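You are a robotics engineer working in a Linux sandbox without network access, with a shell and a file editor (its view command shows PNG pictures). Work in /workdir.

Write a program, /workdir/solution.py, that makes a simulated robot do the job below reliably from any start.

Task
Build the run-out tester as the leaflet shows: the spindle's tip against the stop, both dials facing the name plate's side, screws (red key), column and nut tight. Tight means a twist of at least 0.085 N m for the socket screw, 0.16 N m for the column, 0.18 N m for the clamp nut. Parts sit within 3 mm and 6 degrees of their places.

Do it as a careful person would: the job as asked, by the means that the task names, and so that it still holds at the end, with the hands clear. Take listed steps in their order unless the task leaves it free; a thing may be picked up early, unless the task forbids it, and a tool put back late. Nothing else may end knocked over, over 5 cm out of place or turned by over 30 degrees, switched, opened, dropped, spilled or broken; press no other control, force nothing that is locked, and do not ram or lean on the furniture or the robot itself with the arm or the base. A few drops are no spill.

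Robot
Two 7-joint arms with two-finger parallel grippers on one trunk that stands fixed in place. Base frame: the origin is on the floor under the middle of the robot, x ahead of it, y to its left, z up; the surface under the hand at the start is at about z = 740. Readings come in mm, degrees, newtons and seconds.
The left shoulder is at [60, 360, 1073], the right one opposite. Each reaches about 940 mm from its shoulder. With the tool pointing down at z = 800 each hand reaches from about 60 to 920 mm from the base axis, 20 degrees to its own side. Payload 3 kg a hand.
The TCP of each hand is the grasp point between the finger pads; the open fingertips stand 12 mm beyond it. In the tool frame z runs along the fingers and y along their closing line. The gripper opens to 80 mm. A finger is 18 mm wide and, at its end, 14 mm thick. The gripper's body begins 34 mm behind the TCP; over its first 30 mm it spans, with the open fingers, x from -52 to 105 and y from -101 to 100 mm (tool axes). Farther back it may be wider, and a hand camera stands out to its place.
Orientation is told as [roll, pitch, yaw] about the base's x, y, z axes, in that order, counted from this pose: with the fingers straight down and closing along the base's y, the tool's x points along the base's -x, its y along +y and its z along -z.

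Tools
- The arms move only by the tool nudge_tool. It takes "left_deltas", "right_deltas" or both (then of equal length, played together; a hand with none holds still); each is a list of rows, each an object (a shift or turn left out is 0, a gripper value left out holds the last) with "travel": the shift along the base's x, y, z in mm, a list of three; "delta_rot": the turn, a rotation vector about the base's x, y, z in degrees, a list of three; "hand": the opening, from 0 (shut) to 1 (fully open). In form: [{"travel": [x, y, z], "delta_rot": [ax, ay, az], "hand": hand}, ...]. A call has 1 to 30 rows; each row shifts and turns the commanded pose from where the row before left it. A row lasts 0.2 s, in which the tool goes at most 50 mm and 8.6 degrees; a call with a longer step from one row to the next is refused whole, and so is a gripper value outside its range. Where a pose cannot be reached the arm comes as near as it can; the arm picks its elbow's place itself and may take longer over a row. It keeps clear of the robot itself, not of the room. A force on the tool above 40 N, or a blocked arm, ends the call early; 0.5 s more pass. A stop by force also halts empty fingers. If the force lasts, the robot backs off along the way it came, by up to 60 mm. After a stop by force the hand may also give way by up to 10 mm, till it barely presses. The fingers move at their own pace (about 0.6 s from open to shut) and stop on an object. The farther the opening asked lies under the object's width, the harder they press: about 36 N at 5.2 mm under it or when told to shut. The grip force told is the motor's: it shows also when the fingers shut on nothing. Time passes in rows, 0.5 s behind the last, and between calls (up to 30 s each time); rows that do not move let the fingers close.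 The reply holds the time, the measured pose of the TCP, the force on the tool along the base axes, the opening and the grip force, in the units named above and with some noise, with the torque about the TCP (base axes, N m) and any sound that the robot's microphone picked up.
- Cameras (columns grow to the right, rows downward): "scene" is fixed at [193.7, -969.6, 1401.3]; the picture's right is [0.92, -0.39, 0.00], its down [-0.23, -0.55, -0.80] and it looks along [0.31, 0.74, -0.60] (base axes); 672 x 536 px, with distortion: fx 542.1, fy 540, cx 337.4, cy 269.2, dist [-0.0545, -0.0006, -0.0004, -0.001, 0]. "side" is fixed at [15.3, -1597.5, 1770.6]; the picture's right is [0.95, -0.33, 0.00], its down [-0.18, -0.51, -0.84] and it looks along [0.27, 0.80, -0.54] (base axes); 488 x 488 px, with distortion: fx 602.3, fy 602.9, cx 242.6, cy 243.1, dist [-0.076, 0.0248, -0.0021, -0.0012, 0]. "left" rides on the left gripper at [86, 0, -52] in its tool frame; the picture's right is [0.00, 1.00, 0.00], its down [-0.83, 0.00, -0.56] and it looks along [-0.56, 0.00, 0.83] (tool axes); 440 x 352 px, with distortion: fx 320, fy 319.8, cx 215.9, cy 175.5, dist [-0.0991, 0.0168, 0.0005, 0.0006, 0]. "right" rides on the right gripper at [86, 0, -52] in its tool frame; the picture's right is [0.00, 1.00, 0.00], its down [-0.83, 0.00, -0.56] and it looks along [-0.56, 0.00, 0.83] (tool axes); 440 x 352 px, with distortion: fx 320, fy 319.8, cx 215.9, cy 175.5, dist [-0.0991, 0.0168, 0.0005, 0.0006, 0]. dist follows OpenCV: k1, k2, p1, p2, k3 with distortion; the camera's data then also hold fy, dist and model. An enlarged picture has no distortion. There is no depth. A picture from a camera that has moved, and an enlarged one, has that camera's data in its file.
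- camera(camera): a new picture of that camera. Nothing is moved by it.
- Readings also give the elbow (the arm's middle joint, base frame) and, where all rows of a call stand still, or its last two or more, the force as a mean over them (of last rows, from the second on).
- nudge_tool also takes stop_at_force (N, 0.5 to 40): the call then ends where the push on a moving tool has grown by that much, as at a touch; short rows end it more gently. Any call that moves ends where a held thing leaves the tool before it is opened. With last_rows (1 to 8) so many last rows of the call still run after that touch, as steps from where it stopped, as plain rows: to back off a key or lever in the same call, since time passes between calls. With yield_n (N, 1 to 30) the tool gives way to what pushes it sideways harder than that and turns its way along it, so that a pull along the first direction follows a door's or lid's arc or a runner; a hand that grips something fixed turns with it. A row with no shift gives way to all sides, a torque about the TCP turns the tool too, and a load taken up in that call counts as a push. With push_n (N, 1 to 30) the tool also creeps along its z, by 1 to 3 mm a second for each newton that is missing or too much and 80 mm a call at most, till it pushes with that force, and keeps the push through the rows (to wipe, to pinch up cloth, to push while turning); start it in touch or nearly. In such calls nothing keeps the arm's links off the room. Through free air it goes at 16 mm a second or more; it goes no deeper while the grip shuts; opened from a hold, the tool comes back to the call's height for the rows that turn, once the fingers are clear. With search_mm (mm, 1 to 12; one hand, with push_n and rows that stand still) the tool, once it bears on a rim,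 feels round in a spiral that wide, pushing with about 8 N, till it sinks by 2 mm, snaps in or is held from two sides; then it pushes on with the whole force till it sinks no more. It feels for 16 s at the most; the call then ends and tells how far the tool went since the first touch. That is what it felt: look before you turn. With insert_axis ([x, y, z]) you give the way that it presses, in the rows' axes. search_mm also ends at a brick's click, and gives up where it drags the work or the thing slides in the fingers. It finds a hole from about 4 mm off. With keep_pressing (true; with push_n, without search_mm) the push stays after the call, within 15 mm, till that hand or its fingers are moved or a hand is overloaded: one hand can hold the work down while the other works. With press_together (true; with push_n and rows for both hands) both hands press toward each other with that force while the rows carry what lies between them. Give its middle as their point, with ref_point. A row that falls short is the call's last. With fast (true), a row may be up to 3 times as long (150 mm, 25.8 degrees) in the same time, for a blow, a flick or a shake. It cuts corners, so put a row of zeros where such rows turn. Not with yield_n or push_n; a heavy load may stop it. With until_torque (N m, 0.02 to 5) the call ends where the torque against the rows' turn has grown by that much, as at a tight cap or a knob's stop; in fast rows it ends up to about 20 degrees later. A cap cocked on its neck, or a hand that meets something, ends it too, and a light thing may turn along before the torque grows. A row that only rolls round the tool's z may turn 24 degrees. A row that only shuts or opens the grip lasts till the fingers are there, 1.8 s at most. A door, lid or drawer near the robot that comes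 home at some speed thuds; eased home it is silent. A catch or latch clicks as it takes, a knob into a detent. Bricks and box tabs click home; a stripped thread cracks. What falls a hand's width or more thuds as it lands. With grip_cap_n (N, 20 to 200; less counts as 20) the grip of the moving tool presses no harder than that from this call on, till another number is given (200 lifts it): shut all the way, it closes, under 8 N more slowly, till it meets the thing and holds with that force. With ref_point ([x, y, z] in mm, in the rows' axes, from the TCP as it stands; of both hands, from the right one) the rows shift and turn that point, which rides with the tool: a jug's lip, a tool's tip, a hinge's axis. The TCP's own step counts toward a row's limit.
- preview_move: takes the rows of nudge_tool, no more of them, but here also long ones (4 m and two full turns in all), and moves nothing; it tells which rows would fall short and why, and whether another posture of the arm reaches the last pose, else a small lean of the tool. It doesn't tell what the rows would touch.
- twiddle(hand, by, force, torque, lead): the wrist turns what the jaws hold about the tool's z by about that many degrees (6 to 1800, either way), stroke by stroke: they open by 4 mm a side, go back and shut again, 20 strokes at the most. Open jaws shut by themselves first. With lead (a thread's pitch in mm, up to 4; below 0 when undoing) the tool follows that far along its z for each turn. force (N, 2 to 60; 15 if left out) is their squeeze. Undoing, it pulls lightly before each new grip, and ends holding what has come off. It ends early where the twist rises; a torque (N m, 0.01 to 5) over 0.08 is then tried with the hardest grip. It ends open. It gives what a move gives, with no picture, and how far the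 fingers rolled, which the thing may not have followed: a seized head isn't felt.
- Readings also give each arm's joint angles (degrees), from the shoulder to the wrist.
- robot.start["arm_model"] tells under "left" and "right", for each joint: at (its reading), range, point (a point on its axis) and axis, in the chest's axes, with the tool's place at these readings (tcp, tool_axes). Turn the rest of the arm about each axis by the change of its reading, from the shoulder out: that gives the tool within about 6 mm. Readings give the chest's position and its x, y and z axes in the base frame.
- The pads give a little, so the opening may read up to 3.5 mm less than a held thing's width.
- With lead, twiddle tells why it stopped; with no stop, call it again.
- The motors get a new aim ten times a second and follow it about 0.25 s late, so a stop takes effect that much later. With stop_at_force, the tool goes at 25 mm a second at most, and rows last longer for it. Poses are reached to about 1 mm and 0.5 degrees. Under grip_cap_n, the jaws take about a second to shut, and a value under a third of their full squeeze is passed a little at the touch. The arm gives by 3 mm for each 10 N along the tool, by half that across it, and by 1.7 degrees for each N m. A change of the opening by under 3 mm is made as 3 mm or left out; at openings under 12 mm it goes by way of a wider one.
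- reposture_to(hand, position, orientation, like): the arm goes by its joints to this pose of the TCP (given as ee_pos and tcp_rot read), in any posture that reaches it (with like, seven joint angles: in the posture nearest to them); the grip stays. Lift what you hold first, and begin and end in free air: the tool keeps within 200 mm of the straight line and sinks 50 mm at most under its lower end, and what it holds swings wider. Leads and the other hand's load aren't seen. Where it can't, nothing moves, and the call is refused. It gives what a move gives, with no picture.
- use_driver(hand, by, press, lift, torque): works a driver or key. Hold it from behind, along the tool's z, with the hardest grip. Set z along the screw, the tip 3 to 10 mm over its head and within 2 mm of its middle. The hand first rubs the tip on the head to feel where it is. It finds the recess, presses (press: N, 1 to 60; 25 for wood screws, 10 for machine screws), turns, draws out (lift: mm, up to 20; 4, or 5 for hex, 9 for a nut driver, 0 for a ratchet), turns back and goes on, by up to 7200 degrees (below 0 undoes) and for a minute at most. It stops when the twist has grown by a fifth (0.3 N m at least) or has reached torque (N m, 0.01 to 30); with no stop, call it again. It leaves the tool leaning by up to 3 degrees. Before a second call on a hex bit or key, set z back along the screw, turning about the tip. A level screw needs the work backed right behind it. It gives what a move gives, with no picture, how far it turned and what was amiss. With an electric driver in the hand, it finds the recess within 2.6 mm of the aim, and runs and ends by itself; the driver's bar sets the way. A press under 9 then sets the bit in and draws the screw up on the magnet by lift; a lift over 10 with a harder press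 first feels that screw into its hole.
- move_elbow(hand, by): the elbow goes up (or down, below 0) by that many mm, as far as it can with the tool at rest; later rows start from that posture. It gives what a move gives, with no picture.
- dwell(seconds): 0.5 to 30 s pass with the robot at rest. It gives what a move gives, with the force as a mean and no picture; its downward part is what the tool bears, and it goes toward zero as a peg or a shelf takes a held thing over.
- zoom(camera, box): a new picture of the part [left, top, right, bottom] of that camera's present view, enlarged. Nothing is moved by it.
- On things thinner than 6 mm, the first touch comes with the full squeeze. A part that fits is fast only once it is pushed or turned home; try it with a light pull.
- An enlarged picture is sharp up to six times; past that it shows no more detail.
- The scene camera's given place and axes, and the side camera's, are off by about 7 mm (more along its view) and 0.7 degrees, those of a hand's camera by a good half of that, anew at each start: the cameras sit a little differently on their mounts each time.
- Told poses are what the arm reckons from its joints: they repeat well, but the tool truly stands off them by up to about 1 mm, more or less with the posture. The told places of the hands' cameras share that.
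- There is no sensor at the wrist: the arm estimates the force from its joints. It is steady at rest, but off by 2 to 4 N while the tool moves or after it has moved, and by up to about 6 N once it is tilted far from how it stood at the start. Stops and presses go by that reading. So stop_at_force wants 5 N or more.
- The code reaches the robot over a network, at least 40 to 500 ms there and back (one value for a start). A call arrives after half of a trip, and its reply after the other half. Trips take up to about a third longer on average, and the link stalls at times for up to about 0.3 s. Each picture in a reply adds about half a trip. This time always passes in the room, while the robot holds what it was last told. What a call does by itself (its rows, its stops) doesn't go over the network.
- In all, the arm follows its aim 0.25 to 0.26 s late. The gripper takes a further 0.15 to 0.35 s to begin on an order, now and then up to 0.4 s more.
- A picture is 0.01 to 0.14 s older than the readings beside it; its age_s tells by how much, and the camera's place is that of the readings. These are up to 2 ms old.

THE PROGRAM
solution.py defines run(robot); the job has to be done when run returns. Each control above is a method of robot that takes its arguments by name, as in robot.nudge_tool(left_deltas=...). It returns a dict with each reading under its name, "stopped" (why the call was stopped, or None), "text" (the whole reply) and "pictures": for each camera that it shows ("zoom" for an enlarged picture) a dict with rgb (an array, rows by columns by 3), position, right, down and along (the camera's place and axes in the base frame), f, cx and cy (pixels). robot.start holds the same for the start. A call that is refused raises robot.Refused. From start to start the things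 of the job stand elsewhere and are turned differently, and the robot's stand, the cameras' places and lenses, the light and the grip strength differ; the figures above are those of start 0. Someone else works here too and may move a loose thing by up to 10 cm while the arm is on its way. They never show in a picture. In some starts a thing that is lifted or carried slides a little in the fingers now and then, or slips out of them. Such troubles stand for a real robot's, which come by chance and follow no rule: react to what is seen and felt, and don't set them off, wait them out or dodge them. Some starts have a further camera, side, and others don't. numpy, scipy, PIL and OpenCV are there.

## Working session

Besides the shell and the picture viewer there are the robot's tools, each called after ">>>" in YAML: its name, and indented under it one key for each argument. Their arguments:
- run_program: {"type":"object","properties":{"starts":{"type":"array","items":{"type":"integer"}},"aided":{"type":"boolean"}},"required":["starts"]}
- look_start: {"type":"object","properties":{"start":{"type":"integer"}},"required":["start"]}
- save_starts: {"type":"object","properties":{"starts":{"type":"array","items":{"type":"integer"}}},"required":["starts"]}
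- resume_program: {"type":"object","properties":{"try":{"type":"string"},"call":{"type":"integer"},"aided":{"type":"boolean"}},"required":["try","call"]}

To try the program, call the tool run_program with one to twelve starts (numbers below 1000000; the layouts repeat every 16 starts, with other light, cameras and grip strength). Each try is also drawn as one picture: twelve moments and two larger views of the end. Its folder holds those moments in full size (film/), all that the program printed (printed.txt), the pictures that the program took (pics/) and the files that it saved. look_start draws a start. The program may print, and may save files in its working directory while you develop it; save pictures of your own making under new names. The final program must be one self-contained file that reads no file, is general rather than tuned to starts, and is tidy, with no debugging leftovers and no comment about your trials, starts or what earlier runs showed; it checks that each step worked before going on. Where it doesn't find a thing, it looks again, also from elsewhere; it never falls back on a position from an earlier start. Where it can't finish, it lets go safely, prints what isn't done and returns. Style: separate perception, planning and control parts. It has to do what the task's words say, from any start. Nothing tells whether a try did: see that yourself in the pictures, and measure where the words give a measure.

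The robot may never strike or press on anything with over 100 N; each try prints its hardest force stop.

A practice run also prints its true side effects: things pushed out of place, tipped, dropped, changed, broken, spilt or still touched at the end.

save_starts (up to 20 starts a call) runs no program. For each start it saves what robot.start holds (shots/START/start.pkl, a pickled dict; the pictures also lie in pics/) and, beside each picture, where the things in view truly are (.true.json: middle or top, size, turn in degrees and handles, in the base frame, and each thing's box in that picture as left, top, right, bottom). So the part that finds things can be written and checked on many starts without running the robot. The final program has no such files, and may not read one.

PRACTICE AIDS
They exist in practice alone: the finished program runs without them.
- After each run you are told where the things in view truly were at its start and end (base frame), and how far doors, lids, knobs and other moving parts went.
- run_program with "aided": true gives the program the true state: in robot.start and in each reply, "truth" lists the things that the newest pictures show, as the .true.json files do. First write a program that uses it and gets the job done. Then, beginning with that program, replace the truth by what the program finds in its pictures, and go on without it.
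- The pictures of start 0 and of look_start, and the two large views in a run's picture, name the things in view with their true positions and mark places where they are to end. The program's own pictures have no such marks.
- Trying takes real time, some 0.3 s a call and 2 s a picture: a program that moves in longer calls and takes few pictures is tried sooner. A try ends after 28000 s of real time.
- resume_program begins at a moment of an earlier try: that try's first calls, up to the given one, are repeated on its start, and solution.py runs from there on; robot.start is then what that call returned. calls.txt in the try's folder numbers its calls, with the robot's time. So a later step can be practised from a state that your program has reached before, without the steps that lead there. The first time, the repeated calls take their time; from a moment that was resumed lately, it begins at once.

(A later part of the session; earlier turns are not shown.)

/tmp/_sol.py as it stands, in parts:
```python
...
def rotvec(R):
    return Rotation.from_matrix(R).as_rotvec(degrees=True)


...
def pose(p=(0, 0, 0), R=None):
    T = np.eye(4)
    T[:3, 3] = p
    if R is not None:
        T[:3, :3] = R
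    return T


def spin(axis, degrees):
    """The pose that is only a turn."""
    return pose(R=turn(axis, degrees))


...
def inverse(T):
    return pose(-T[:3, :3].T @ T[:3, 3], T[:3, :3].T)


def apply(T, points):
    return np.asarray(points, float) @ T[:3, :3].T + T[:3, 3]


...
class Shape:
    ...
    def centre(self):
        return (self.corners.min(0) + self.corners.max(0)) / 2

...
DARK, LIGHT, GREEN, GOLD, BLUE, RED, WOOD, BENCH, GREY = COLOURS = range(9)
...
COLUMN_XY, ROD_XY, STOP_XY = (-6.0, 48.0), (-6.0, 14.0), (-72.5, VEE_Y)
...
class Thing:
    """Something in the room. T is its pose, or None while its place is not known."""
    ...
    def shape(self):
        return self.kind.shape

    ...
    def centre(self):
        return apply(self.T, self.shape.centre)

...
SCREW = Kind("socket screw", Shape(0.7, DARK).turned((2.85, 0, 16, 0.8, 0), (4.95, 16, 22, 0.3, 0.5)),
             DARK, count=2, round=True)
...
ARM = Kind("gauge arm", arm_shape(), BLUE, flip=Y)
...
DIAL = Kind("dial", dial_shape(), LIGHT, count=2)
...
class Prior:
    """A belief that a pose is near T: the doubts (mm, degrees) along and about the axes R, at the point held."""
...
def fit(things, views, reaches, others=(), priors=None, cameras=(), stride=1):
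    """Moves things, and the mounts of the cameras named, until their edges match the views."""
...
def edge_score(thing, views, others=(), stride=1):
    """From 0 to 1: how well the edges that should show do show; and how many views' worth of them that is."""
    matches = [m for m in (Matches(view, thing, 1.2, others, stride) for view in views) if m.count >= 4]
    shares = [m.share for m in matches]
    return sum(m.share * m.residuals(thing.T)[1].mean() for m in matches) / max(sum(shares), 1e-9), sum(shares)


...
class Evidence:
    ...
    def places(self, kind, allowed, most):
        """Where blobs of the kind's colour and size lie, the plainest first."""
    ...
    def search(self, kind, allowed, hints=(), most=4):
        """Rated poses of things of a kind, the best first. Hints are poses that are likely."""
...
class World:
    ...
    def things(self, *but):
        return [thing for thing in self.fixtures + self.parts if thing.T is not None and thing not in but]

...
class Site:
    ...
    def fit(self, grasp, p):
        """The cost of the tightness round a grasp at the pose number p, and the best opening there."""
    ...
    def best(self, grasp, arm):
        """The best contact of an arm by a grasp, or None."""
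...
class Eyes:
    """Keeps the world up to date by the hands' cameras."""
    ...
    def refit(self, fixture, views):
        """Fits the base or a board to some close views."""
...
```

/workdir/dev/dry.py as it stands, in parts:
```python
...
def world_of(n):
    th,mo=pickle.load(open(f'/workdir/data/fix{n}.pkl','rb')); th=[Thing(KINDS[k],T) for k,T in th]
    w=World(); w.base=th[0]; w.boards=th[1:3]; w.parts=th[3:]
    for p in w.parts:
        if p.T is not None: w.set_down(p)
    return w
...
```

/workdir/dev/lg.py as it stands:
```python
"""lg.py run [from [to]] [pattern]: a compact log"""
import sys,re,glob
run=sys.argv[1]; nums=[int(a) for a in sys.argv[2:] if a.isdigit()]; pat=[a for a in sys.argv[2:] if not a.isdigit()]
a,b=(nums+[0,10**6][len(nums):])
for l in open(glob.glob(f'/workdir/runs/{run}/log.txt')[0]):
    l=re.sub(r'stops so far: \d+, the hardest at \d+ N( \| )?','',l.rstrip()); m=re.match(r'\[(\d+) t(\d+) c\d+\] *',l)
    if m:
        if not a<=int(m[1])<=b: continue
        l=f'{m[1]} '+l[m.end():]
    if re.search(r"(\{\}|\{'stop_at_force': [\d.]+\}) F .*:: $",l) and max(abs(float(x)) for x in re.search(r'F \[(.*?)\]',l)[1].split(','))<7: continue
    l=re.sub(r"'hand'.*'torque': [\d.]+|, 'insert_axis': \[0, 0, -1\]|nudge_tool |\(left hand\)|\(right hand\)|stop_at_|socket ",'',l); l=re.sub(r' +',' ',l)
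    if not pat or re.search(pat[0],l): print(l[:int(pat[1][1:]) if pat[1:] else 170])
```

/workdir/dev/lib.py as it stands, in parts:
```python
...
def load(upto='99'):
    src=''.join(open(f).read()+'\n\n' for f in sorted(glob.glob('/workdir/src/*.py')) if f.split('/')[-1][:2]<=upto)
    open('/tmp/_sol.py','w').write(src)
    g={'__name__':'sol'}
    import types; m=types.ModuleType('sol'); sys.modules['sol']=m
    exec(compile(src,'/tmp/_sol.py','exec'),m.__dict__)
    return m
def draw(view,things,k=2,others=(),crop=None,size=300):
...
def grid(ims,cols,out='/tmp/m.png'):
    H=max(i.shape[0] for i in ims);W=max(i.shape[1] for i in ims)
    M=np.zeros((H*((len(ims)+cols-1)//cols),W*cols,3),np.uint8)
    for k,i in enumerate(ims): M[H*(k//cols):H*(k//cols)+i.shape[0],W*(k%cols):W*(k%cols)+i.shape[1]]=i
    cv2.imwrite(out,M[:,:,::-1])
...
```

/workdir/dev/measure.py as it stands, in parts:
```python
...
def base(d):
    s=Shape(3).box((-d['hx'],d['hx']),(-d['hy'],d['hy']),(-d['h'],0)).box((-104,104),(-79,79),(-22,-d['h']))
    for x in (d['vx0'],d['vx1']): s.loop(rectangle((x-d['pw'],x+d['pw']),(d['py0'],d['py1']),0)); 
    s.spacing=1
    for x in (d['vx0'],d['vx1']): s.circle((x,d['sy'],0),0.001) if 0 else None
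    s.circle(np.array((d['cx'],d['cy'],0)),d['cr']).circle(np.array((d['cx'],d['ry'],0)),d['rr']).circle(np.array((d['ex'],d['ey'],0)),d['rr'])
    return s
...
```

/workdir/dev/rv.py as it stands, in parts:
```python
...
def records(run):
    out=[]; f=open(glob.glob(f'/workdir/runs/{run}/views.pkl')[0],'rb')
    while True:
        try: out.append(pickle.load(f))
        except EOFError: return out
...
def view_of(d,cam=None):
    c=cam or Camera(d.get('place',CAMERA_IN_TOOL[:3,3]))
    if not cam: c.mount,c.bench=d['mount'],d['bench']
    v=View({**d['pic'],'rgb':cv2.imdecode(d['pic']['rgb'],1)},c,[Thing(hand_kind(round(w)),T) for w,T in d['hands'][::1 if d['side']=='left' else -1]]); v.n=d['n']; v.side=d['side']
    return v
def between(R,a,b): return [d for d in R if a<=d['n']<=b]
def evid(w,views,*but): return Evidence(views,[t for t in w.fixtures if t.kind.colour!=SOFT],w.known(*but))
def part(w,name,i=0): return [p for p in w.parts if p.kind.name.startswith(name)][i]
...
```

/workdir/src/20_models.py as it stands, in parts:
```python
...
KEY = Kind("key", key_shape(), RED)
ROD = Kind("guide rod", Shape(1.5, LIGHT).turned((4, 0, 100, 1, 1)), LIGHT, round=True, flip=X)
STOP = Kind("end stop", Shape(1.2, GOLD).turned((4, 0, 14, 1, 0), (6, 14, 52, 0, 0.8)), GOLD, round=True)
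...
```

View /workdir/runs/026_start2/film.png

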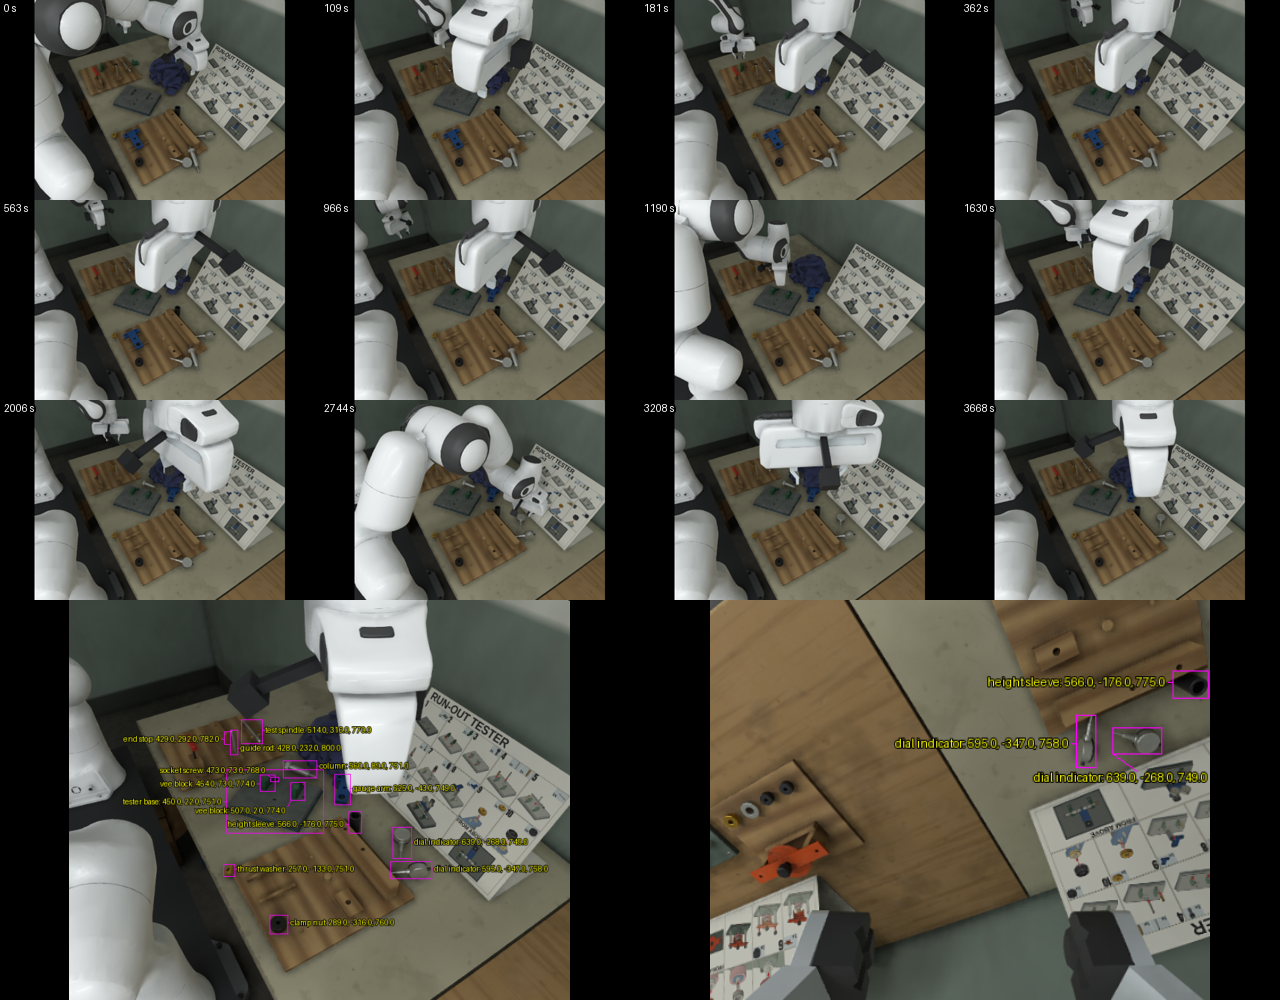

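```bash
cd /workdir && python dev/lg.py 026_start2 330 3000 | grep -v "refit\|sight\|gripped\|confirm screw False" | cut -c1-190 | head -40; python dev/rv.py 026_start2:230:256
```

```text
423 confirm screw True 0.38 [ 345. -240. 758.] [330.1, -254.6, 759.7] z[0.58, -0.29, 0.76] yaw65
427 confirm gauge arm True 1.21 None [322.7, -213.1, 765.7] z[-0.0, 0.0, 1.0] yaw180
427 aside gauge arm 2.4 l w32 o44 lean0 c0.0 G[0.0, -34.0, 12.0] | l w32 o44 lean0 c0.1 G[0.0, -34.0, 12.0]
438 in_hand 0.69 [-0.1, 0.1, -0.4] [ 0.2 -0.5 -0.2]
444 l 7 {'force': 6.0} F [-0.2, -1.5, 3.9] Tz 0.07 w 31.7 z 757.0 yaw -135 :: stopped in row 7 : FORCE;
707 confirm screw True 0.38 [ 511. -393. 758.] [487.6, -377.5, 761.1] z[-0.04, -0.31, 0.95] yaw150
711 confirm column True 0.89 None [487.6, -414.8, 756.7] z[-0.26, -0.94, -0.24] yaw177
711 aside column 3.3 r w29 o41 lean1 c0.0 G[6.0, -6.0, 8.0] | r w29 o41 lean13 c0.1 G[6.0, -6.0, 8.0]
720 in_hand 0.55 [0.6, -0.2, -0.6] [ 0.2 0. -0.3]
1003 ! put the screw was not found
1003 ===== put screw
1257 ! put the screw was not found
1257 ===== put screw
1477 confirm screw True 0.54 [ 441. -387. 758.] [426.6, -393.0, 761.8] z[0.75, -0.52, -0.41] yaw-86
1481 confirm dial True 0.85 None [437.0, -400.7, 759.8] z[0.74, -0.63, -0.23] yaw46
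1481 aside dial 1.8 r w41 o53 lean20 c0.4 G[0.0, 6.0, -0.0] | r w41 o53 lean0 c0.0 G[0.0, 6.0, -0.0]
1490 in_hand 0.43 [-0.0, -0.1, -0.2] [-0.1 -0.3 -0.5]
1496 r 7 {'force': 6.0} F [2.6, 0.8, 1.3] Tz 0.47 w 39.2 z 756.7 yaw 23 :: stopped in row 7 : FORCE;
1760 ! put the screw was not found
1760 ===== put screw
2002 ! put the screw was not found
2003 end MB 465 grip 31.0 base [448.2, 20.7, 763.6] z[0.01, 0.01, 1.0] yaw127
```

View /tmp/m.png

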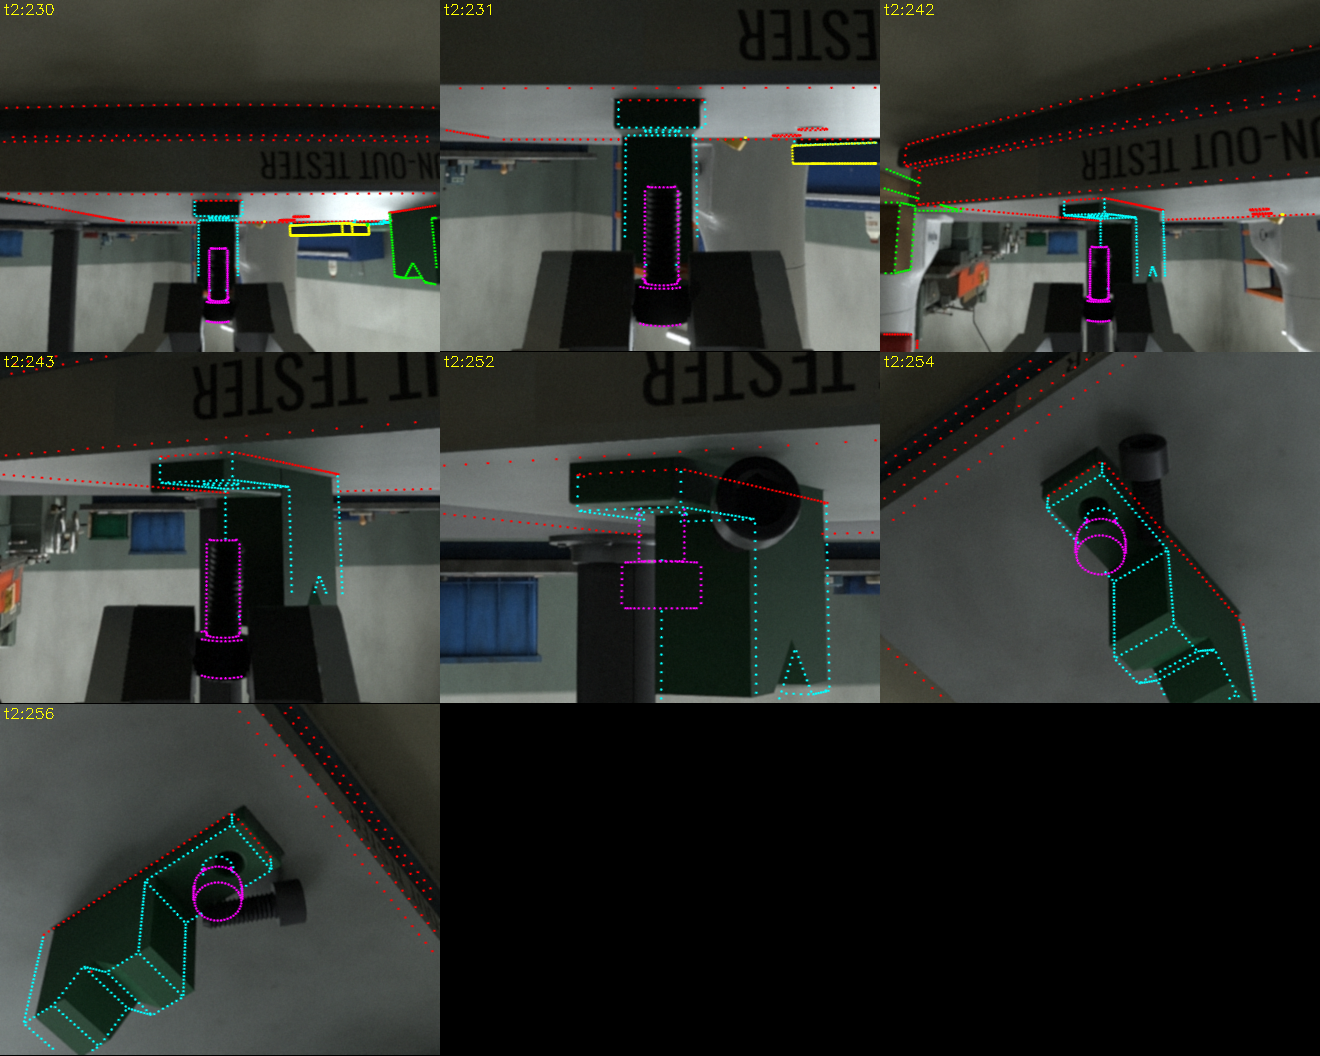

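```bash
cd /workdir && sed -n 1,100p src/40_search.py
```

```text
# ======================================================================================
# Perception: the search for things whose place is not known
# ======================================================================================

FOUND = 0.3     # the least rating at which a thing counts as seen


def some(items, most):
    """At most so many of the items, evenly picked."""
    return items[np.linspace(0, len(items) - 1, min(len(items), most)).astype(int)]


def directions(count):
    """Unit vectors spread evenly over the sphere."""
    k = np.arange(count) + 0.5
    z = 1 - 2 * k / count
    return np.column_stack([np.sqrt(1 - z * z) * np.cos(2.39996 * k), np.sqrt(1 - z * z) * np.sin(2.39996 * k), z])


def cell_size(kind):
    return 1.0 if kind.shape.radius < 13 else 1.5 if kind.shape.radius < 35 else 2.0


@lru_cache(maxsize=None)
def usual_looks(kind):
    """The mean length of the edges, and the mean area, that a thing shows."""
    looks = [Looks(kind, kind.shape.centre + 330 * eye, 1.5 * cell_size(kind)) for eye in directions(20)]
    return np.mean([(look.length, look.area) for look in looks], axis=0)


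class Looks:
    """How a shape looks from one eye, as points: edges, coloured spots, and a halo of other colours.

    A pattern's score is weights @ values + bias: the more it shows of what is there, the higher."""

    def __init__(self, kind, eye, cell, ceiling=np.inf):
        shape = kind.shape
        edges, tangents = shape.outline(eye)
        flat = (edges - shape.centre) @ frame(eye - shape.centre, X)[:, :2]
        apart = np.sort(np.unique(np.floor(flat / cell), axis=0, return_index=True)[1])
        edges, tangents = edges[apart], tangents[apart]
        spots, normals, colours, areas = shape.face(eye)
        halo = shape.halo(eye, edges, tangents, cell)
        e, s, h = (some(np.flatnonzero(np.abs(points[:, 2]) < ceiling), most) for points, most in
                   ((edges, 110 if shape.radius > 100 else 70), (spots, 36), (halo, 24)))
        self.points = np.vstack([edges[e], spots[s], halo[h]])
        self.tangents, self.normals = tangents[e], normals[s]
        self.colours = DIRECTIONS + np.concatenate([colours[s], np.full(len(h), kind.colour)])
        self.length, self.area = len(edges) * cell, areas.sum()
        self.weights = np.concatenate([np.full(len(e), 1 / max(len(e), 1)), areas[s] / areas[s].sum(),
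                                       np.full(len(h), -1 / max(len(h), 1))]).astype(np.float32)
        self.parts = np.repeat([0, 1, 2], [len(e), len(s), len(h)])

    def scaled(self, kind, power=0.8):
        """The weights and the bias of the score."""
        length, area = (np.array([self.length, self.area]) / usual_looks(kind)) ** power
        return (self.weights * np.array([length, area, 0.4], np.float32)[self.parts]), -0.3 * length - 0.45 * area

    def cells(self, project):
        """The layer and the place of each point, for a projection onto a patch."""
        at = project(self.points)
        along = project(self.points[:len(self.tangents)] + 0.1 * self.tangents) - at[..., :len(self.tangents), :]
        colours = np.broadcast_to(self.colours, (*at.shape[:-2], len(self.colours)))
        return np.concatenate([direction_layer(along), colours], axis=-1), at


def sliding(layers, reach, stride=1):
    """A function that scores a pattern at the shifts within reach (cells) of the layers' middle."""
    reach = np.broadcast_to(reach, 2)
    windows = np.lib.stride_tricks.sliding_window_view(layers, tuple(2 * reach[::-1] + 1), axis=(1, 2))
    room = np.array(windows.shape[2:0:-1]) - 1
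    windows = windows[..., ::stride, ::stride]

    def scores(numbers, cells, weights):
        u, v = np.clip(np.rint(cells).astype(int) + room // 2, 0, room).T
        return (weights @ windows[numbers, v, u].reshape(len(u), -1)).reshape(windows.shape[3:])

    return scores


def distinct(candidates, kind, most, distance, angle):
    """The best of (score, pose) pairs, without those that are much like a better one."""
    kept = []
    for score, T in sorted(candidates, key=lambda c: -c[0]):
        if len(kept) < most and all(d > distance or a > angle for d, a in (unlike(kind, T, K) for _, K in kept)):
            kept.append((score, T))
    return kept


def unlike(kind, A, B):
    """How far apart two poses of a thing are in mm and degrees, as far as it shows."""
    distance = float(np.linalg.norm(apply(A, kind.shape.centre) - apply(B, kind.shape.centre)))
    return distance, min(angle_between(A[:3, 2], C[:3, 2]) if kind.round else gap(A, C)[1] for C in kind.likenesses(B))


def ground_layers(views, z, res):
    """The views redrawn on a level over the whole bench and blended, with the pose of the middle cell."""
    T = pose((600, 0, z))
    patches = [Patch(view, view.colours(), view.silhouette(view.hands, 14), T, res, (int(750 / res), int(1000 / res)))
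               for view in views]
```

```bash
cd /workdir && cat > /tmp/t.py <<'EOF'
import sys; sys.path.insert(0,'/workdir/dev'); from rv import *
R=between(records('026_start2'),254,256); w=world_of(R[-1]); views=[view_of(d) for d in R]
st=pickle.load(open('/workdir/runs/026_start2/state_252.pkl','rb')); w.built=[w.parts[i] for i in st['built']]
p=[q for q in w.parts if q.kind is SCREW and q not in w.built][0]; point=p.centre; print(point)
def go(tag):
    ev=evid(w,views,p)
    near = lambda points: np.linalg.norm(points - point, axis=1) < SCREW.shape.radius + 25
    print(tag,'places',np.round(ev.places(SCREW,near,4)))
    r=ev.search(SCREW,near,most=2)
    for s,T in r: print(round(s,2),apply(T,SCREW.shape.centre).round(),T[:3,2].round(2))
    return ev,r
ev,r=go('raw')
e=Eyes(None,w,None); T0=w.base.T; e.refit(w.base,views); print((w.base.T-T0)[:3,3],w.base.score)
ev,r=go('refit')
ims=[draw(v,[Thing(SCREW,r[0][1])]+w.built+[w.base],1,w.things(p)) for v in views]+[np.dstack([(c[...,DARK]*255).astype(np.uint8)]*3) for c in ev.colours]
grid(ims,2)
EOF
python /tmp/t.py
```

```text
[466.29652906  81.74874017 768.32368978]
raw places [[481.  72. 758.]
 [446.  78. 758.]
 [499.  92. 758.]
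 [488. 109. 758.]]
[ 2.47998484  1.10364755 -1.60107439] 0.5152139892580492
refit places [[481.  71. 758.]
 [446.  78. 758.]
 [487. 107. 758.]
 [498.  91. 758.]]
0.79 [474.  72. 768.] [ 0.99  0.12 -0.09]
```

View /tmp/m.png

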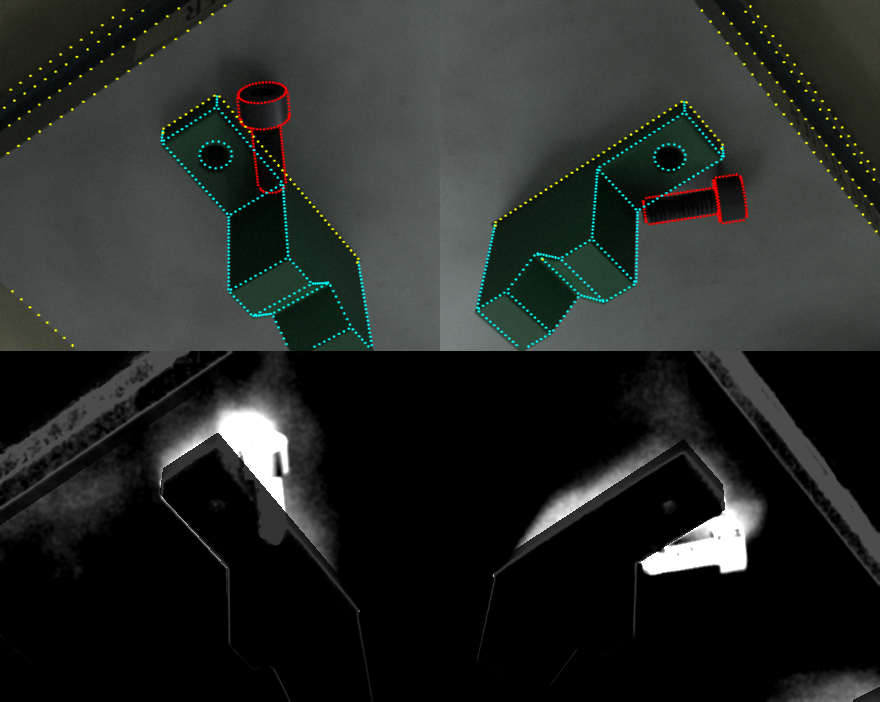

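```bash
cd /workdir && cat > /tmp/t.py <<'EOF'
import sys; sys.path.insert(0,'/workdir/dev'); from rv import *
A=records('026_start6'); ims=[]
for d in between(A,610,848):
    w=world_of(d); v=view_of(d); arm=part(w,'gauge arm'); rod=part(w,'guide rod')
    if np.linalg.norm(v.eye-w.base.centre)>260: continue
    nom=w.base.T@pose((*COLUMN_XY,62)); best=None
    for a in (-4,-2,0,2,4):
        t=Thing(ARM,nom@spin(Z,a)); fit([t],[v],(2,1.2,0.7),w.things(arm),[Prior(t.T,(0.7,0.7,0.5),(0.2,0.2,3),np.eye(3),nom[:3,3])])
        s=edge_score(t,[v],w.things(arm))
        if best is None or s[0]>best[0][0]: best=(s,t)
    s,t=best; D=inverse(nom)@t.T
    print(d['n'],np.round(s,2),D[:3,3].round(1),rotvec(D[:3,:3]).round(1))
    if d['n'] in (615,620,668,728,820,840): 
        im=draw(v,[t,rod],1,w.things(arm)); cv2.putText(im,str(d['n']),(3,14),0,0.5,(255,255,0)); ims.append(im)
grid(ims,3)
EOF
python /tmp/t.py; python dev/lg.py 026_start6 594 625
```

```text
612 [0.08 0.7 ] [-0.4  0.7 -0.3] [-0.   0.  -2.2]
613 [0.05 0.5 ] [-0.3  0.4 -0.1] [-0.1 -0.   1.2]
620 [0.28 0.85] [ 0.5  0.4 -0.2] [0.1 0.1 1.2]
626 [0. 0.] [0. 0. 0.] [-0.  0. -4.]
641 [0.33 0.46] [ 0.7 -0.6  0.5] [-0.   0.   0.8]
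642 [0.42 0.3 ] [1.  0.  0.4] [-0.1  0.  -0.8]
649 [0.57 0.34] [ 0.5 -1.7  0.9] [ 0.1  0.  -0.5]
667 [0.47 0.34] [-0.3 -1.5  0.8] [ 0.   0.  -1.3]
668 [0.55 0.23] [-0.  -0.5  0.2] [ 0.  -0.  -0.3]
677 [0.32 0.53] [-0.2 -1.3  0.7] [ 0.  -0.   1.5]
678 [0.48 0.29] [-0.3 -1.2  0.6] [0.  0.  1.7]
702 [0. 0.] [0. 0. 0.] [-0.  0. -4.]
707 [0. 0.] [0. 0. 0.] [-0.  0. -4.]
712 [0.38 0.64] [ 0.8 -0.5 -0.4] [ 0.2 -0.  -1.8]
713 [0.52 0.16] [0.5 0.  0.5] [-0.  -0.1 -0.7]
722 [0.45 0.2 ] [-0.3 -1.  -0.1] [ 0.  -0.  -2.4]
727 [0.24 0.85] [ 1.8  0.4 -0.5] [ 0.2 -0.1 -3.2]
728 [0.28 0.49] [ 1.3 -0.4  0.4] [ 0.  -0.  -3.3]
819 [0.53 0.82] [ 1.2 -0.8 -0.6] [ 0.3  0.1 -3.8]
820 [0.58 0.45] [ 1.2 -0.5 -0.3] [ 0.   0.1 -4. ]
839 [0.59 0.58] [ 1.3 -1.7 -0.4] [ 0.2  0.1 -3.6]
840 [0.62 0.53] [ 1.2 -1.5 -0.5] [ 0.2  0.1 -3.5]
848 [0.59 0.34] [ 0.9 -1.2  0.1] [ 0.1  0.1 -3.9]
594 shows sleeve True 0.65 rate 0.31
594 ===== put gauge arm
598 confirm gauge arm True 1.33 None [424.8, -262.5, 766.0] z[-0.0, 0.0, 1.0] yaw179
598 plan gauge arm 1.9 r w32 o44 lean0 c0.5 G[0.0, 0.0, 12.0] | r w32 o44 lean0 c0.0 G[0.0, 0.0, 12.0]
602 sight 1.18 [-0.1 0.3 -0.3] 0.1
605 gripped w 31.5 missed [-0.2 0.6 0.1] F [ 1.5 0.8 -0.3]
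607 in_hand 0.68 [-0.6, 0.1, 0.3] [ 0. 0.4 -0.1]
613 in_hand 0.65 [-0.4, -0.2, 0.3] [ 0.1 -0.1 -0.1]
613 refit 0.37 [ 0.4 0.6 -0.6] [0.08 0.04 0.05]
613 offset [-0.96 -0.55 0. ]
616 lowered [0.1 0.4 0.8] [-0.2 0. 0.4] F [-0.8 0. 2. ]
620 shows gauge arm True 0.30 rate 0.04
620 ===== put washer
```

View /tmp/m.png

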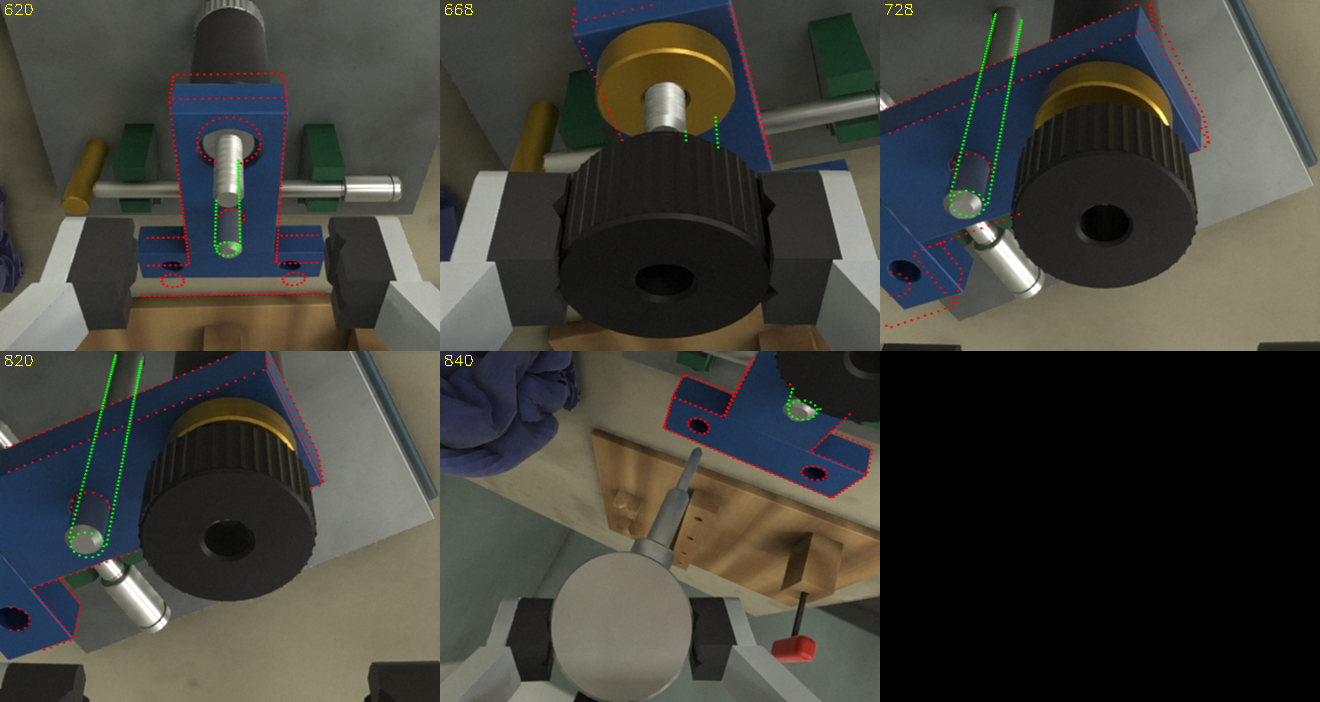

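```bash
cd /workdir && python dev/lg.py 026_start6 820 900 | cut -c1-200 | head -40; cat dev/whynot.py; python dev/rv.py 026_start6:849:861
```

```text
820 refit 0.53 [-0.1 -0.6 -0. ] [0. 0.12 0.01]
820 height 1.13 0.61
820 ===== put dial
824 confirm dial True 0.87 None [358.1, -258.0, 759.7] z[0.93, 0.23, 0.28] yaw107
824 plan dial 5.5 r w41 o53 lean40 c0.9 G[2.0, 3.0, 5.0] | r w41 o53 lean39 c3.0 G[2.0, 3.0, 5.0]
828 sight 1.07 [-1. -0. 0.1] 0.6
831 gripped w 40.6 missed [-0.3 0.6 0.2] F [ 3. -0.3 -0.2]
833 in_hand 0.62 [0.1, -0.1, 0.5] [-0.2 -0. 0. ]
840 in_hand 0.63 [0.1, 0.1, -0.1] [0. 1.5 0. ]
840 refit 0.38 [-0.1 0.1 -0.2] [-0.03 0.04 0.08]
840 offset [ 3.11 1.13 -0. ]
843 r 23 {'force': 8.0} F [0.0, 1.8, -1.4] Tz 0.14 w 40.6 z 888.4 yaw 110 :: stopped in row 15 : FORCE;
844 r 3 {'push_n': 12, 'search_mm': 4} F [0.2, 0.3, -1.7] Tz 0.06 w 40.5 z 866.2 yaw 111 :: the right tool went since the first touch: [0.8, -0.3, -0.5] | stopped in row 
844 lowered [ 1.2 -0.6 -0.4] [ 1.1 -0.9 0.5] F [ 0.2 0.3 -1.7]
848 shows dial True 0.61 rate 0.39
848 ===== put dial
861 confirm dial True 0.52 None [685.8, -302.3, 755.6] z[-0.08, -0.97, 0.22] yaw102
861 plan dial None
861 aside dial None
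861 ! put no grasp of the dial was found
861 ===== put dial
867 confirm dial True 0.55 None [685.8, -302.3, 755.6] z[-0.08, -0.97, 0.22] yaw102
867 plan dial None
867 aside dial None
867 ! put no grasp of the dial was found
867 ===== put dial
873 confirm dial True 0.49 None [685.8, -302.4, 755.6] z[-0.07, -0.97, 0.22] yaw102
873 plan dial None
873 aside dial None
873 ! put no grasp of the dial was found
873 ===== put dial
879 confirm dial True 0.50 None [685.8, -302.3, 755.6] z[-0.07, -0.97, 0.22] yaw102
879 plan dial None
879 aside dial None
879 ! put no grasp of the dial was found
879 ===== put dial
885 confirm dial True 0.50 None [685.9, -302.6, 755.6] z[-0.07, -0.97, 0.22] yaw103
885 plan dial None
885 aside dial None
885 ! put no grasp of the dial was found
"""Dry run that explains the first 'no clear way'."""
import sys; sys.path.insert(0,'/workdir/dev'); from dry import *
_tr=Mover.travel
def tr(s,arm,goal,like=None,then=None):
    try: return _tr(s,arm,goal,like,then)
    except Failure as e:
        if 'no clear' not in str(e) or then is None and like is None: raise
        room=s.room(arm); ch=arm.chain; like=room.posture(ch,goal) if like is None else like
        print(' from',arm.side,arm.aim[:3,3].round(),arm.aim[:3,2].round(2),arm.joints.round(),'free %.1f'%s.clearance(room,arm,arm.aim),'load',arm.load and arm.load.kind.name)
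        print(' to  ',goal[:3,3].round(),goal[:3,2].round(2),like.round(),'free %.1f'%s.clearance(room,arm,goal))
        for nm,T,q in (('start',arm.aim,arm.joints),('goal',goal,like)):
            out=[]
            for level in LEVELS[1:]:
                path=glide(T,shifted(T,Z*max(level-T[2,3],0)),16); top=ch.trace(q,[T]+path[::-3][::-1])
                out.append(f"{level}:{'ok' if top is not None else 'SHORT'}/{min(s.clearance(room,arm,P) for P in path):.0f}")
            print('  ',nm,*out)
        for level in LEVELS[3::2]:
            tops=[ch.trace(q,[T]+glide(T,shifted(T,Z*max(level-T[2,3],0)))) for T,q in ((arm.aim,arm.joints),(goal,like))]
            if all(t is not None for t in tops):
                P=np.linspace(*tops,25); Ts=ch.forward(P)[0]
                print('   swing',level,'clear %.0f'%min(s.clearance(room,arm,T) for T in Ts),'links %.0f'%min(room.around_links(ch.links(q)) for q in P),'lowest %.0f'%Ts[:,2,3].min())
        raise StopIteration
Mover.travel=tr
for n in map(int,sys.argv[1:]):
    robot,rig,w,mover,eyes,h,f=setup(n); print('== layout',n)
    try:
      for seat in SEATS:
        ps=[p for p in w.loose(seat.kind) if p.T is not None]
        if not ps: continue
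        part=ps[0]
        if seat.kind is SCREW: w.built.append(part)
        else:
            try: f.release(f.put_in(part,seat,seat.kind in (COLUMN,NUT)),seat)
            except Failure: [a.holds(None) for a in rig.arms]; w.built.append(part)
        part.T=w.base.T@seat.T
    except StopIteration: print('  at',seat.kind.name)
```

View /tmp/m.png

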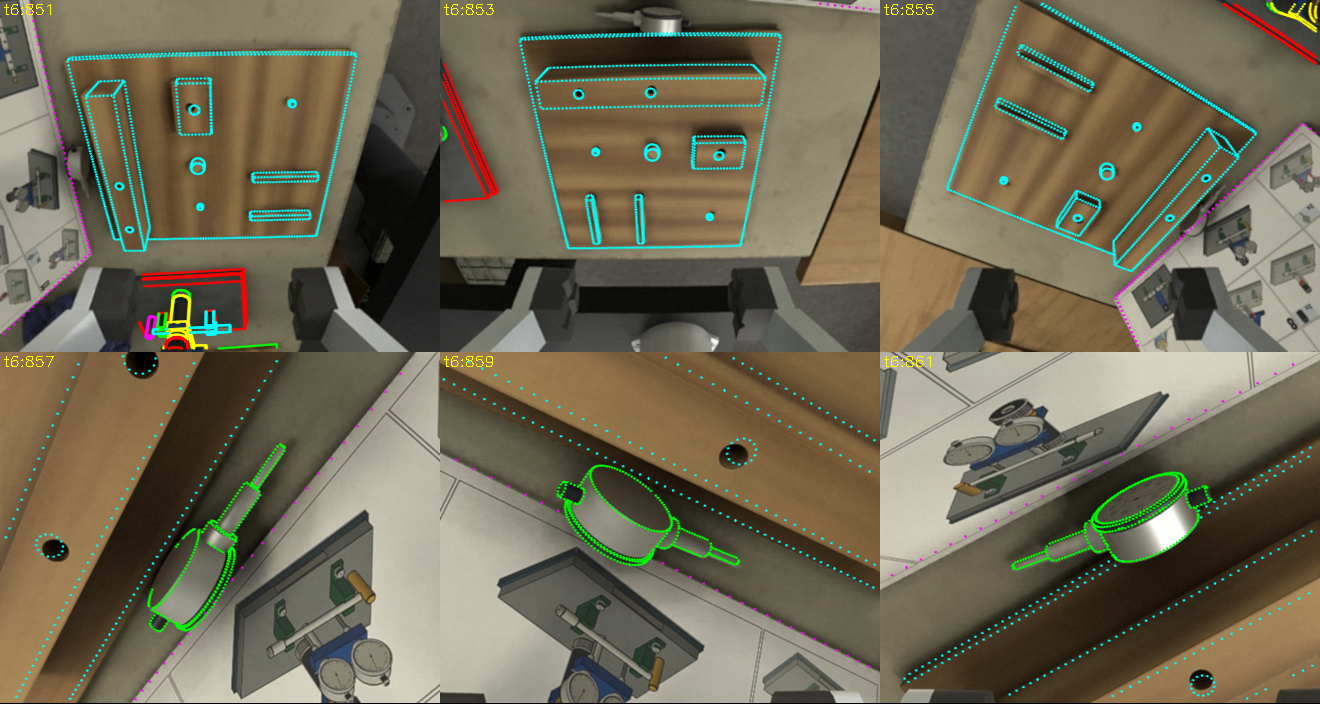

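```bash
cd /workdir && ls shots | tr '\n' ' '; python - <<'EOF'
import json,glob,pickle,sys
for n in (6,22,38):
    for f in glob.glob(f'/workdir/shots/{n}/pics/*.true.json')+glob.glob(f'/workdir/shots/{n}/*.true.json'):
        t=json.load(open(f)); t=t['things'] if isinstance(t,dict) else t
        print(f[-30:],[(x['centre'],x.get('yaw'),x.get('tilt')) for x in t if 'dial' in x['name']])
sys.path.insert(0,'/workdir/dev'); from rv import *
for s in (37,222,820,848):
    w=world_of(pickle.load(open(f'/workdir/runs/026_start6/state_{s}.pkl','rb')))
    print(s,[None if p.T is None else (p.centre.round(),p.T[:3,2].round(2)) for p in w.parts if p.kind is DIAL])
d=pickle.load(open(glob.glob('/workdir/runs/007_start22/log.pkl')[0],'rb')); t=d['truth']; t=t['things'] if isinstance(t,dict) else t
print([(x['centre'],x.get('yaw'),x.get('tilt')) for x in t if 'dial' in x['name']])
EOF
cat dev/dry.py
```

```text
0 1 10 11 12 13 14 15 2 3 4 5 6 7 8 9 hots/6/pics/000_side.true.json [([686.0, -302.0, 756.0], 105.0, 79), ([359.0, -254.0, 760.0], 114.0, 65)]
ots/6/pics/000_scene.true.json [([686.0, -302.0, 756.0], 105.0, 79), ([359.0, -254.0, 760.0], 114.0, 65)]
ots/6/pics/000_right.true.json [([686.0, -302.0, 756.0], 105.0, 79), ([359.0, -254.0, 760.0], 114.0, 65)]
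hots/6/pics/000_left.true.json [([686.0, -302.0, 756.0], 105.0, 79), ([359.0, -254.0, 760.0], 114.0, 65)]
37 [(array([ 359., -256.,  760.]), array([0.89, 0.27, 0.38])), None]
222 [(array([ 359., -256.,  760.]), array([0.89, 0.27, 0.38])), None]
820 [(array([ 358., -257.,  761.]), array([0.91, 0.24, 0.32])), None]
848 [(array([591.,  19., 842.]), array([ 0.  , -0.01,  1.  ])), None]
[([686.0, -302.0, 756.0], 105.0, 79), ([359.0, -254.0, 760.0], 114.0, 65)]
"""Dry robot: kinematics only; perception is taken as right."""
import sys,time,types,os,traceback; sys.path.insert(0,'/workdir/dev'); from lib import *
S=load(); import sol; from sol import *
KINDS={k.name:k for k in PARTS+(BASE,VEE_BOARD,GAUGE_BOARD)}
VERB=int(os.environ.get('V',0))
class Dry:
    class Refused(Exception): pass
    def __init__(s,n):
        s.start=dict(survey(n)['start']); 
        if 'pictures' not in s.start or 'left' not in s.start['pictures']: s.start['pictures']={}
        s.arms=None; s.t=0; s.calls=0; s.pics=0; s.repost=0; s.bad=[]
        for side in SIDES:
            T=pose(s.start[side+'_ee_pos'],DOWN); s.start['pictures'][side]=dict(position=apply(T,CAMERA_IN_TOOL[:3,3]))
        s.a={side:Arm(side,s.start) for side in SIDES}; s.meet=None
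    def reply(s,stopped=None,text=''):
        r=dict(stopped=stopped,text=text,t=s.t); s.calls+=1
        for side,a in s.a.items():
            r.update({side+'_ee_pos':a.T[:3,3],side+'_tcp_rot':Rotation.from_matrix(a.T[:3,:3]@DOWN).as_euler('xyz',degrees=True),side+'_joint angles':a.joints,side+'_contact_force':[0,0,0],side+'_wrist_torque':[0,0,0],side+'_grip_width':a.width,side+'_mean force':[0,0,0]})
        return r
    def nudge_tool(s,ref_point=None,**k):
        side='left' if 'left_deltas' in k else 'right'; a=s.a[side]
        assert len(k[side+'_deltas'])<=30
        for row in k[side+'_deltas']:
            rv=np.array(row.get('delta_rot',[0,0,0.])); assert np.linalg.norm(row.get('travel',0))<=50.001 and (np.linalg.norm(rv)<=8.6 or np.linalg.norm(np.cross(rv,a.T[:3,2]))<.3 and np.linalg.norm(rv)<=24),row
            a.T=pose(a.T[:3,3]+row.get('travel',0),Rotation.from_rotvec(rv,degrees=True).as_matrix()@a.T[:3,:3]); s.t+=.2
            (a.joints,),(left,)=a.chain.follow(a.joints[None],a.T,5)
            if left>3: s.bad.append(f'short {left:.0f}')
            if 'hand' in row: a.width=80*row['hand'] or s.meet or 0.
        s.t+=.8
        if 'until_torque' in k:
            s.free=getattr(s,'free',999)-sum(np.linalg.norm(r['delta_rot']) for r in k[side+'_deltas'])
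            if s.free<0: s.free=0; return s.reply('torque')
        return s.reply()
    def use_driver(s,**k): s.t+=100; return s.reply('the twist has grown')
    def preview_move(s,**k): s.calls+=1; return dict(text='every row is in reach')
    def reposture_to(s,hand,position,orientation,like):
        a=s.a[hand]; p0=a.T[:3,3]; a.T=pose(position,Rotation.from_euler('xyz',orientation,degrees=True).as_matrix()@DOWN); q=a.chain.follow(np.array([like]),a.T,8)[0][0]; s.t+=.9+max(np.abs(q-a.joints).max()/40,np.linalg.norm(p0-position)/300); a.joints=q; s.repost+=1; return s.reply()
def world_of(n):
    th,mo=pickle.load(open(f'/workdir/data/fix{n}.pkl','rb')); th=[Thing(KINDS[k],T) for k,T in th]
    w=World(); w.base=th[0]; w.boards=th[1:3]; w.parts=th[3:]
    for p in w.parts:
        if p.T is not None: w.set_down(p)
    return w
def _view(s,arm,points=None): s.rig.robot.pics+=1; return types.SimpleNamespace(eye=apply(arm.T,CAMERA_IN_TOOL[:3,3]))
def _confirm(s,part,point=None):
    arm=s.arm_for(part.centre); s.views_of(arm,apply(part.T,some(part.shape.spots[0],40)),210+.4*part.shape.radius,2,but=(part,)); s.world.set_down(part); return True
Eyes.view=_view; Eyes.confirm=_confirm; Eyes.sight=lambda s,a,p:None; Eyes.in_hand=lambda s,a,v=None:None; Eyes.refit=lambda s,f,v:None
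Eyes.offset=lambda s,t,v,p:0
def _fa(s,a,p,T): p.T=T; return True
Eyes.finds_at=_fa
_ci=Handler.close_in
def ci(s,part,c,T): s.rig.robot.meet=c.grasp.width; return _ci(s,part,c,T)
Handler.close_in=ci
def d(c): return f"{c.arm.side[0]} w{c.grasp.width:.0f} o{c.opening:.0f} lean{angle_between(c.T[:3,2],-Z):.0f} c{c.cost:.1f}"
def pl(p): return 'None' if p is None else f"{p.cost:.1f} {d(p.take)} | {d(p.put)}"+(f" HO lean{angle_between(p.give.T[:3,2],-Z):.0f}" if p.give else '')
NOTES=[]
def wrap(cls,name,after):
    f=getattr(cls,name)
    def g(s,*a,**k):
        t=time.time(); r=f(s,*a,**k); after(r,time.time()-t,*a); return r
    setattr(cls,name,g)
wrap(Planner,'plan',lambda r,t,part,*a: (VERB or r is None or r.cost>float(os.environ.get('C',6))) and NOTES.append(f'plan {part.kind.name} tilt{angle_between(part.T[:3,2],Z):.0f} {t:.0f}s '+pl(r)))
wrap(Planner,'aside',lambda r,t,part,*a: NOTES.append(f'aside {part.kind.name} {t:.0f}s '+pl(r)+(' rough' if r and r.take.grasp.rough else '')))
wrap(Planner,'pass_on',lambda r,t,*a: NOTES.append('pass_on '+pl(r)))

def _ho(s,arm,seat):
    h=seat.thread.length if not getattr(seat,'seen',0) and seat.by_hand else 0; seat.seen=1; seat.part.T=s.world.base.T@shifted(seat.T,h*Z); s.rig.robot.free=h/seat.thread.pitch*360; s.rig.robot.meet=seat.thread.width; return h
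Eyes.height_over=_ho; Eyes.shows=lambda s,p,v:True
_ph=Fitter.push_home
def ph(s,seat): s.rig.robot.meet=0; return _ph(s,seat)
Fitter.push_home=ph
wrap(Planner,'strokes',lambda r,t,part,th: (VERB or r[3]<75) and NOTES.append(f'strokes {part.kind.name} {r[0].side} {r[3]} {t:.0f}s'))
def setup(n):
    robot=Dry(n); job=Job(robot); w=world_of(n); job.world.base,job.world.boards,job.world.parts=w.base,w.boards,w.parts; job.surveyed=True
    key=job.key; key.T=job.world.holders(KEY)[0]
    return robot,job
if __name__=='__main__':
  for n in map(int,sys.argv[1:]):
    robot,job=setup(n); t0=time.time(); print('== layout',n,flush=True); w=job.world; fails=Counter()
    for words,action,args in iter(lambda: next(job.open_steps(),None),None):
        try:
            if words.startswith('put in') and all(p.T is None for p in w.loose(args[0].kind)): fails[action,args]=9; raise Failure('missing')
            action(*args)
        except Failure as e:
            NOTES.append(f'FAIL {words}: {e} @'+'>'.join(x.name for x in traceback.extract_tb(e.__traceback__)[2:] if x.name not in ('g','ci')))
            fails[action,args]+=1
            if fails[action,args]<3: job.recover(fails[action,args])
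            else:
                for a in job.rig.arms: a.holds(None)
                if words.startswith('put in'): p=w.loose(args[0].kind)[0]; p.T=w.base.T@args[0].loose; job.note(args[0],p)
                elif args: args[0].finished=True
                else: job.key_out=False; job.key.T=w.holders(KEY)[0]; job.inspected|=words.startswith('check')
        for x in NOTES+robot.bad[:1]: print('  ',x,flush=True)
        NOTES.clear(); robot.bad.clear()
    job.withdraw()
    print(f'   sim {robot.t:.0f}s calls {robot.calls} pics {robot.pics} repost {robot.repost} cpu {time.time()-t0:.0f}',flush=True)
```

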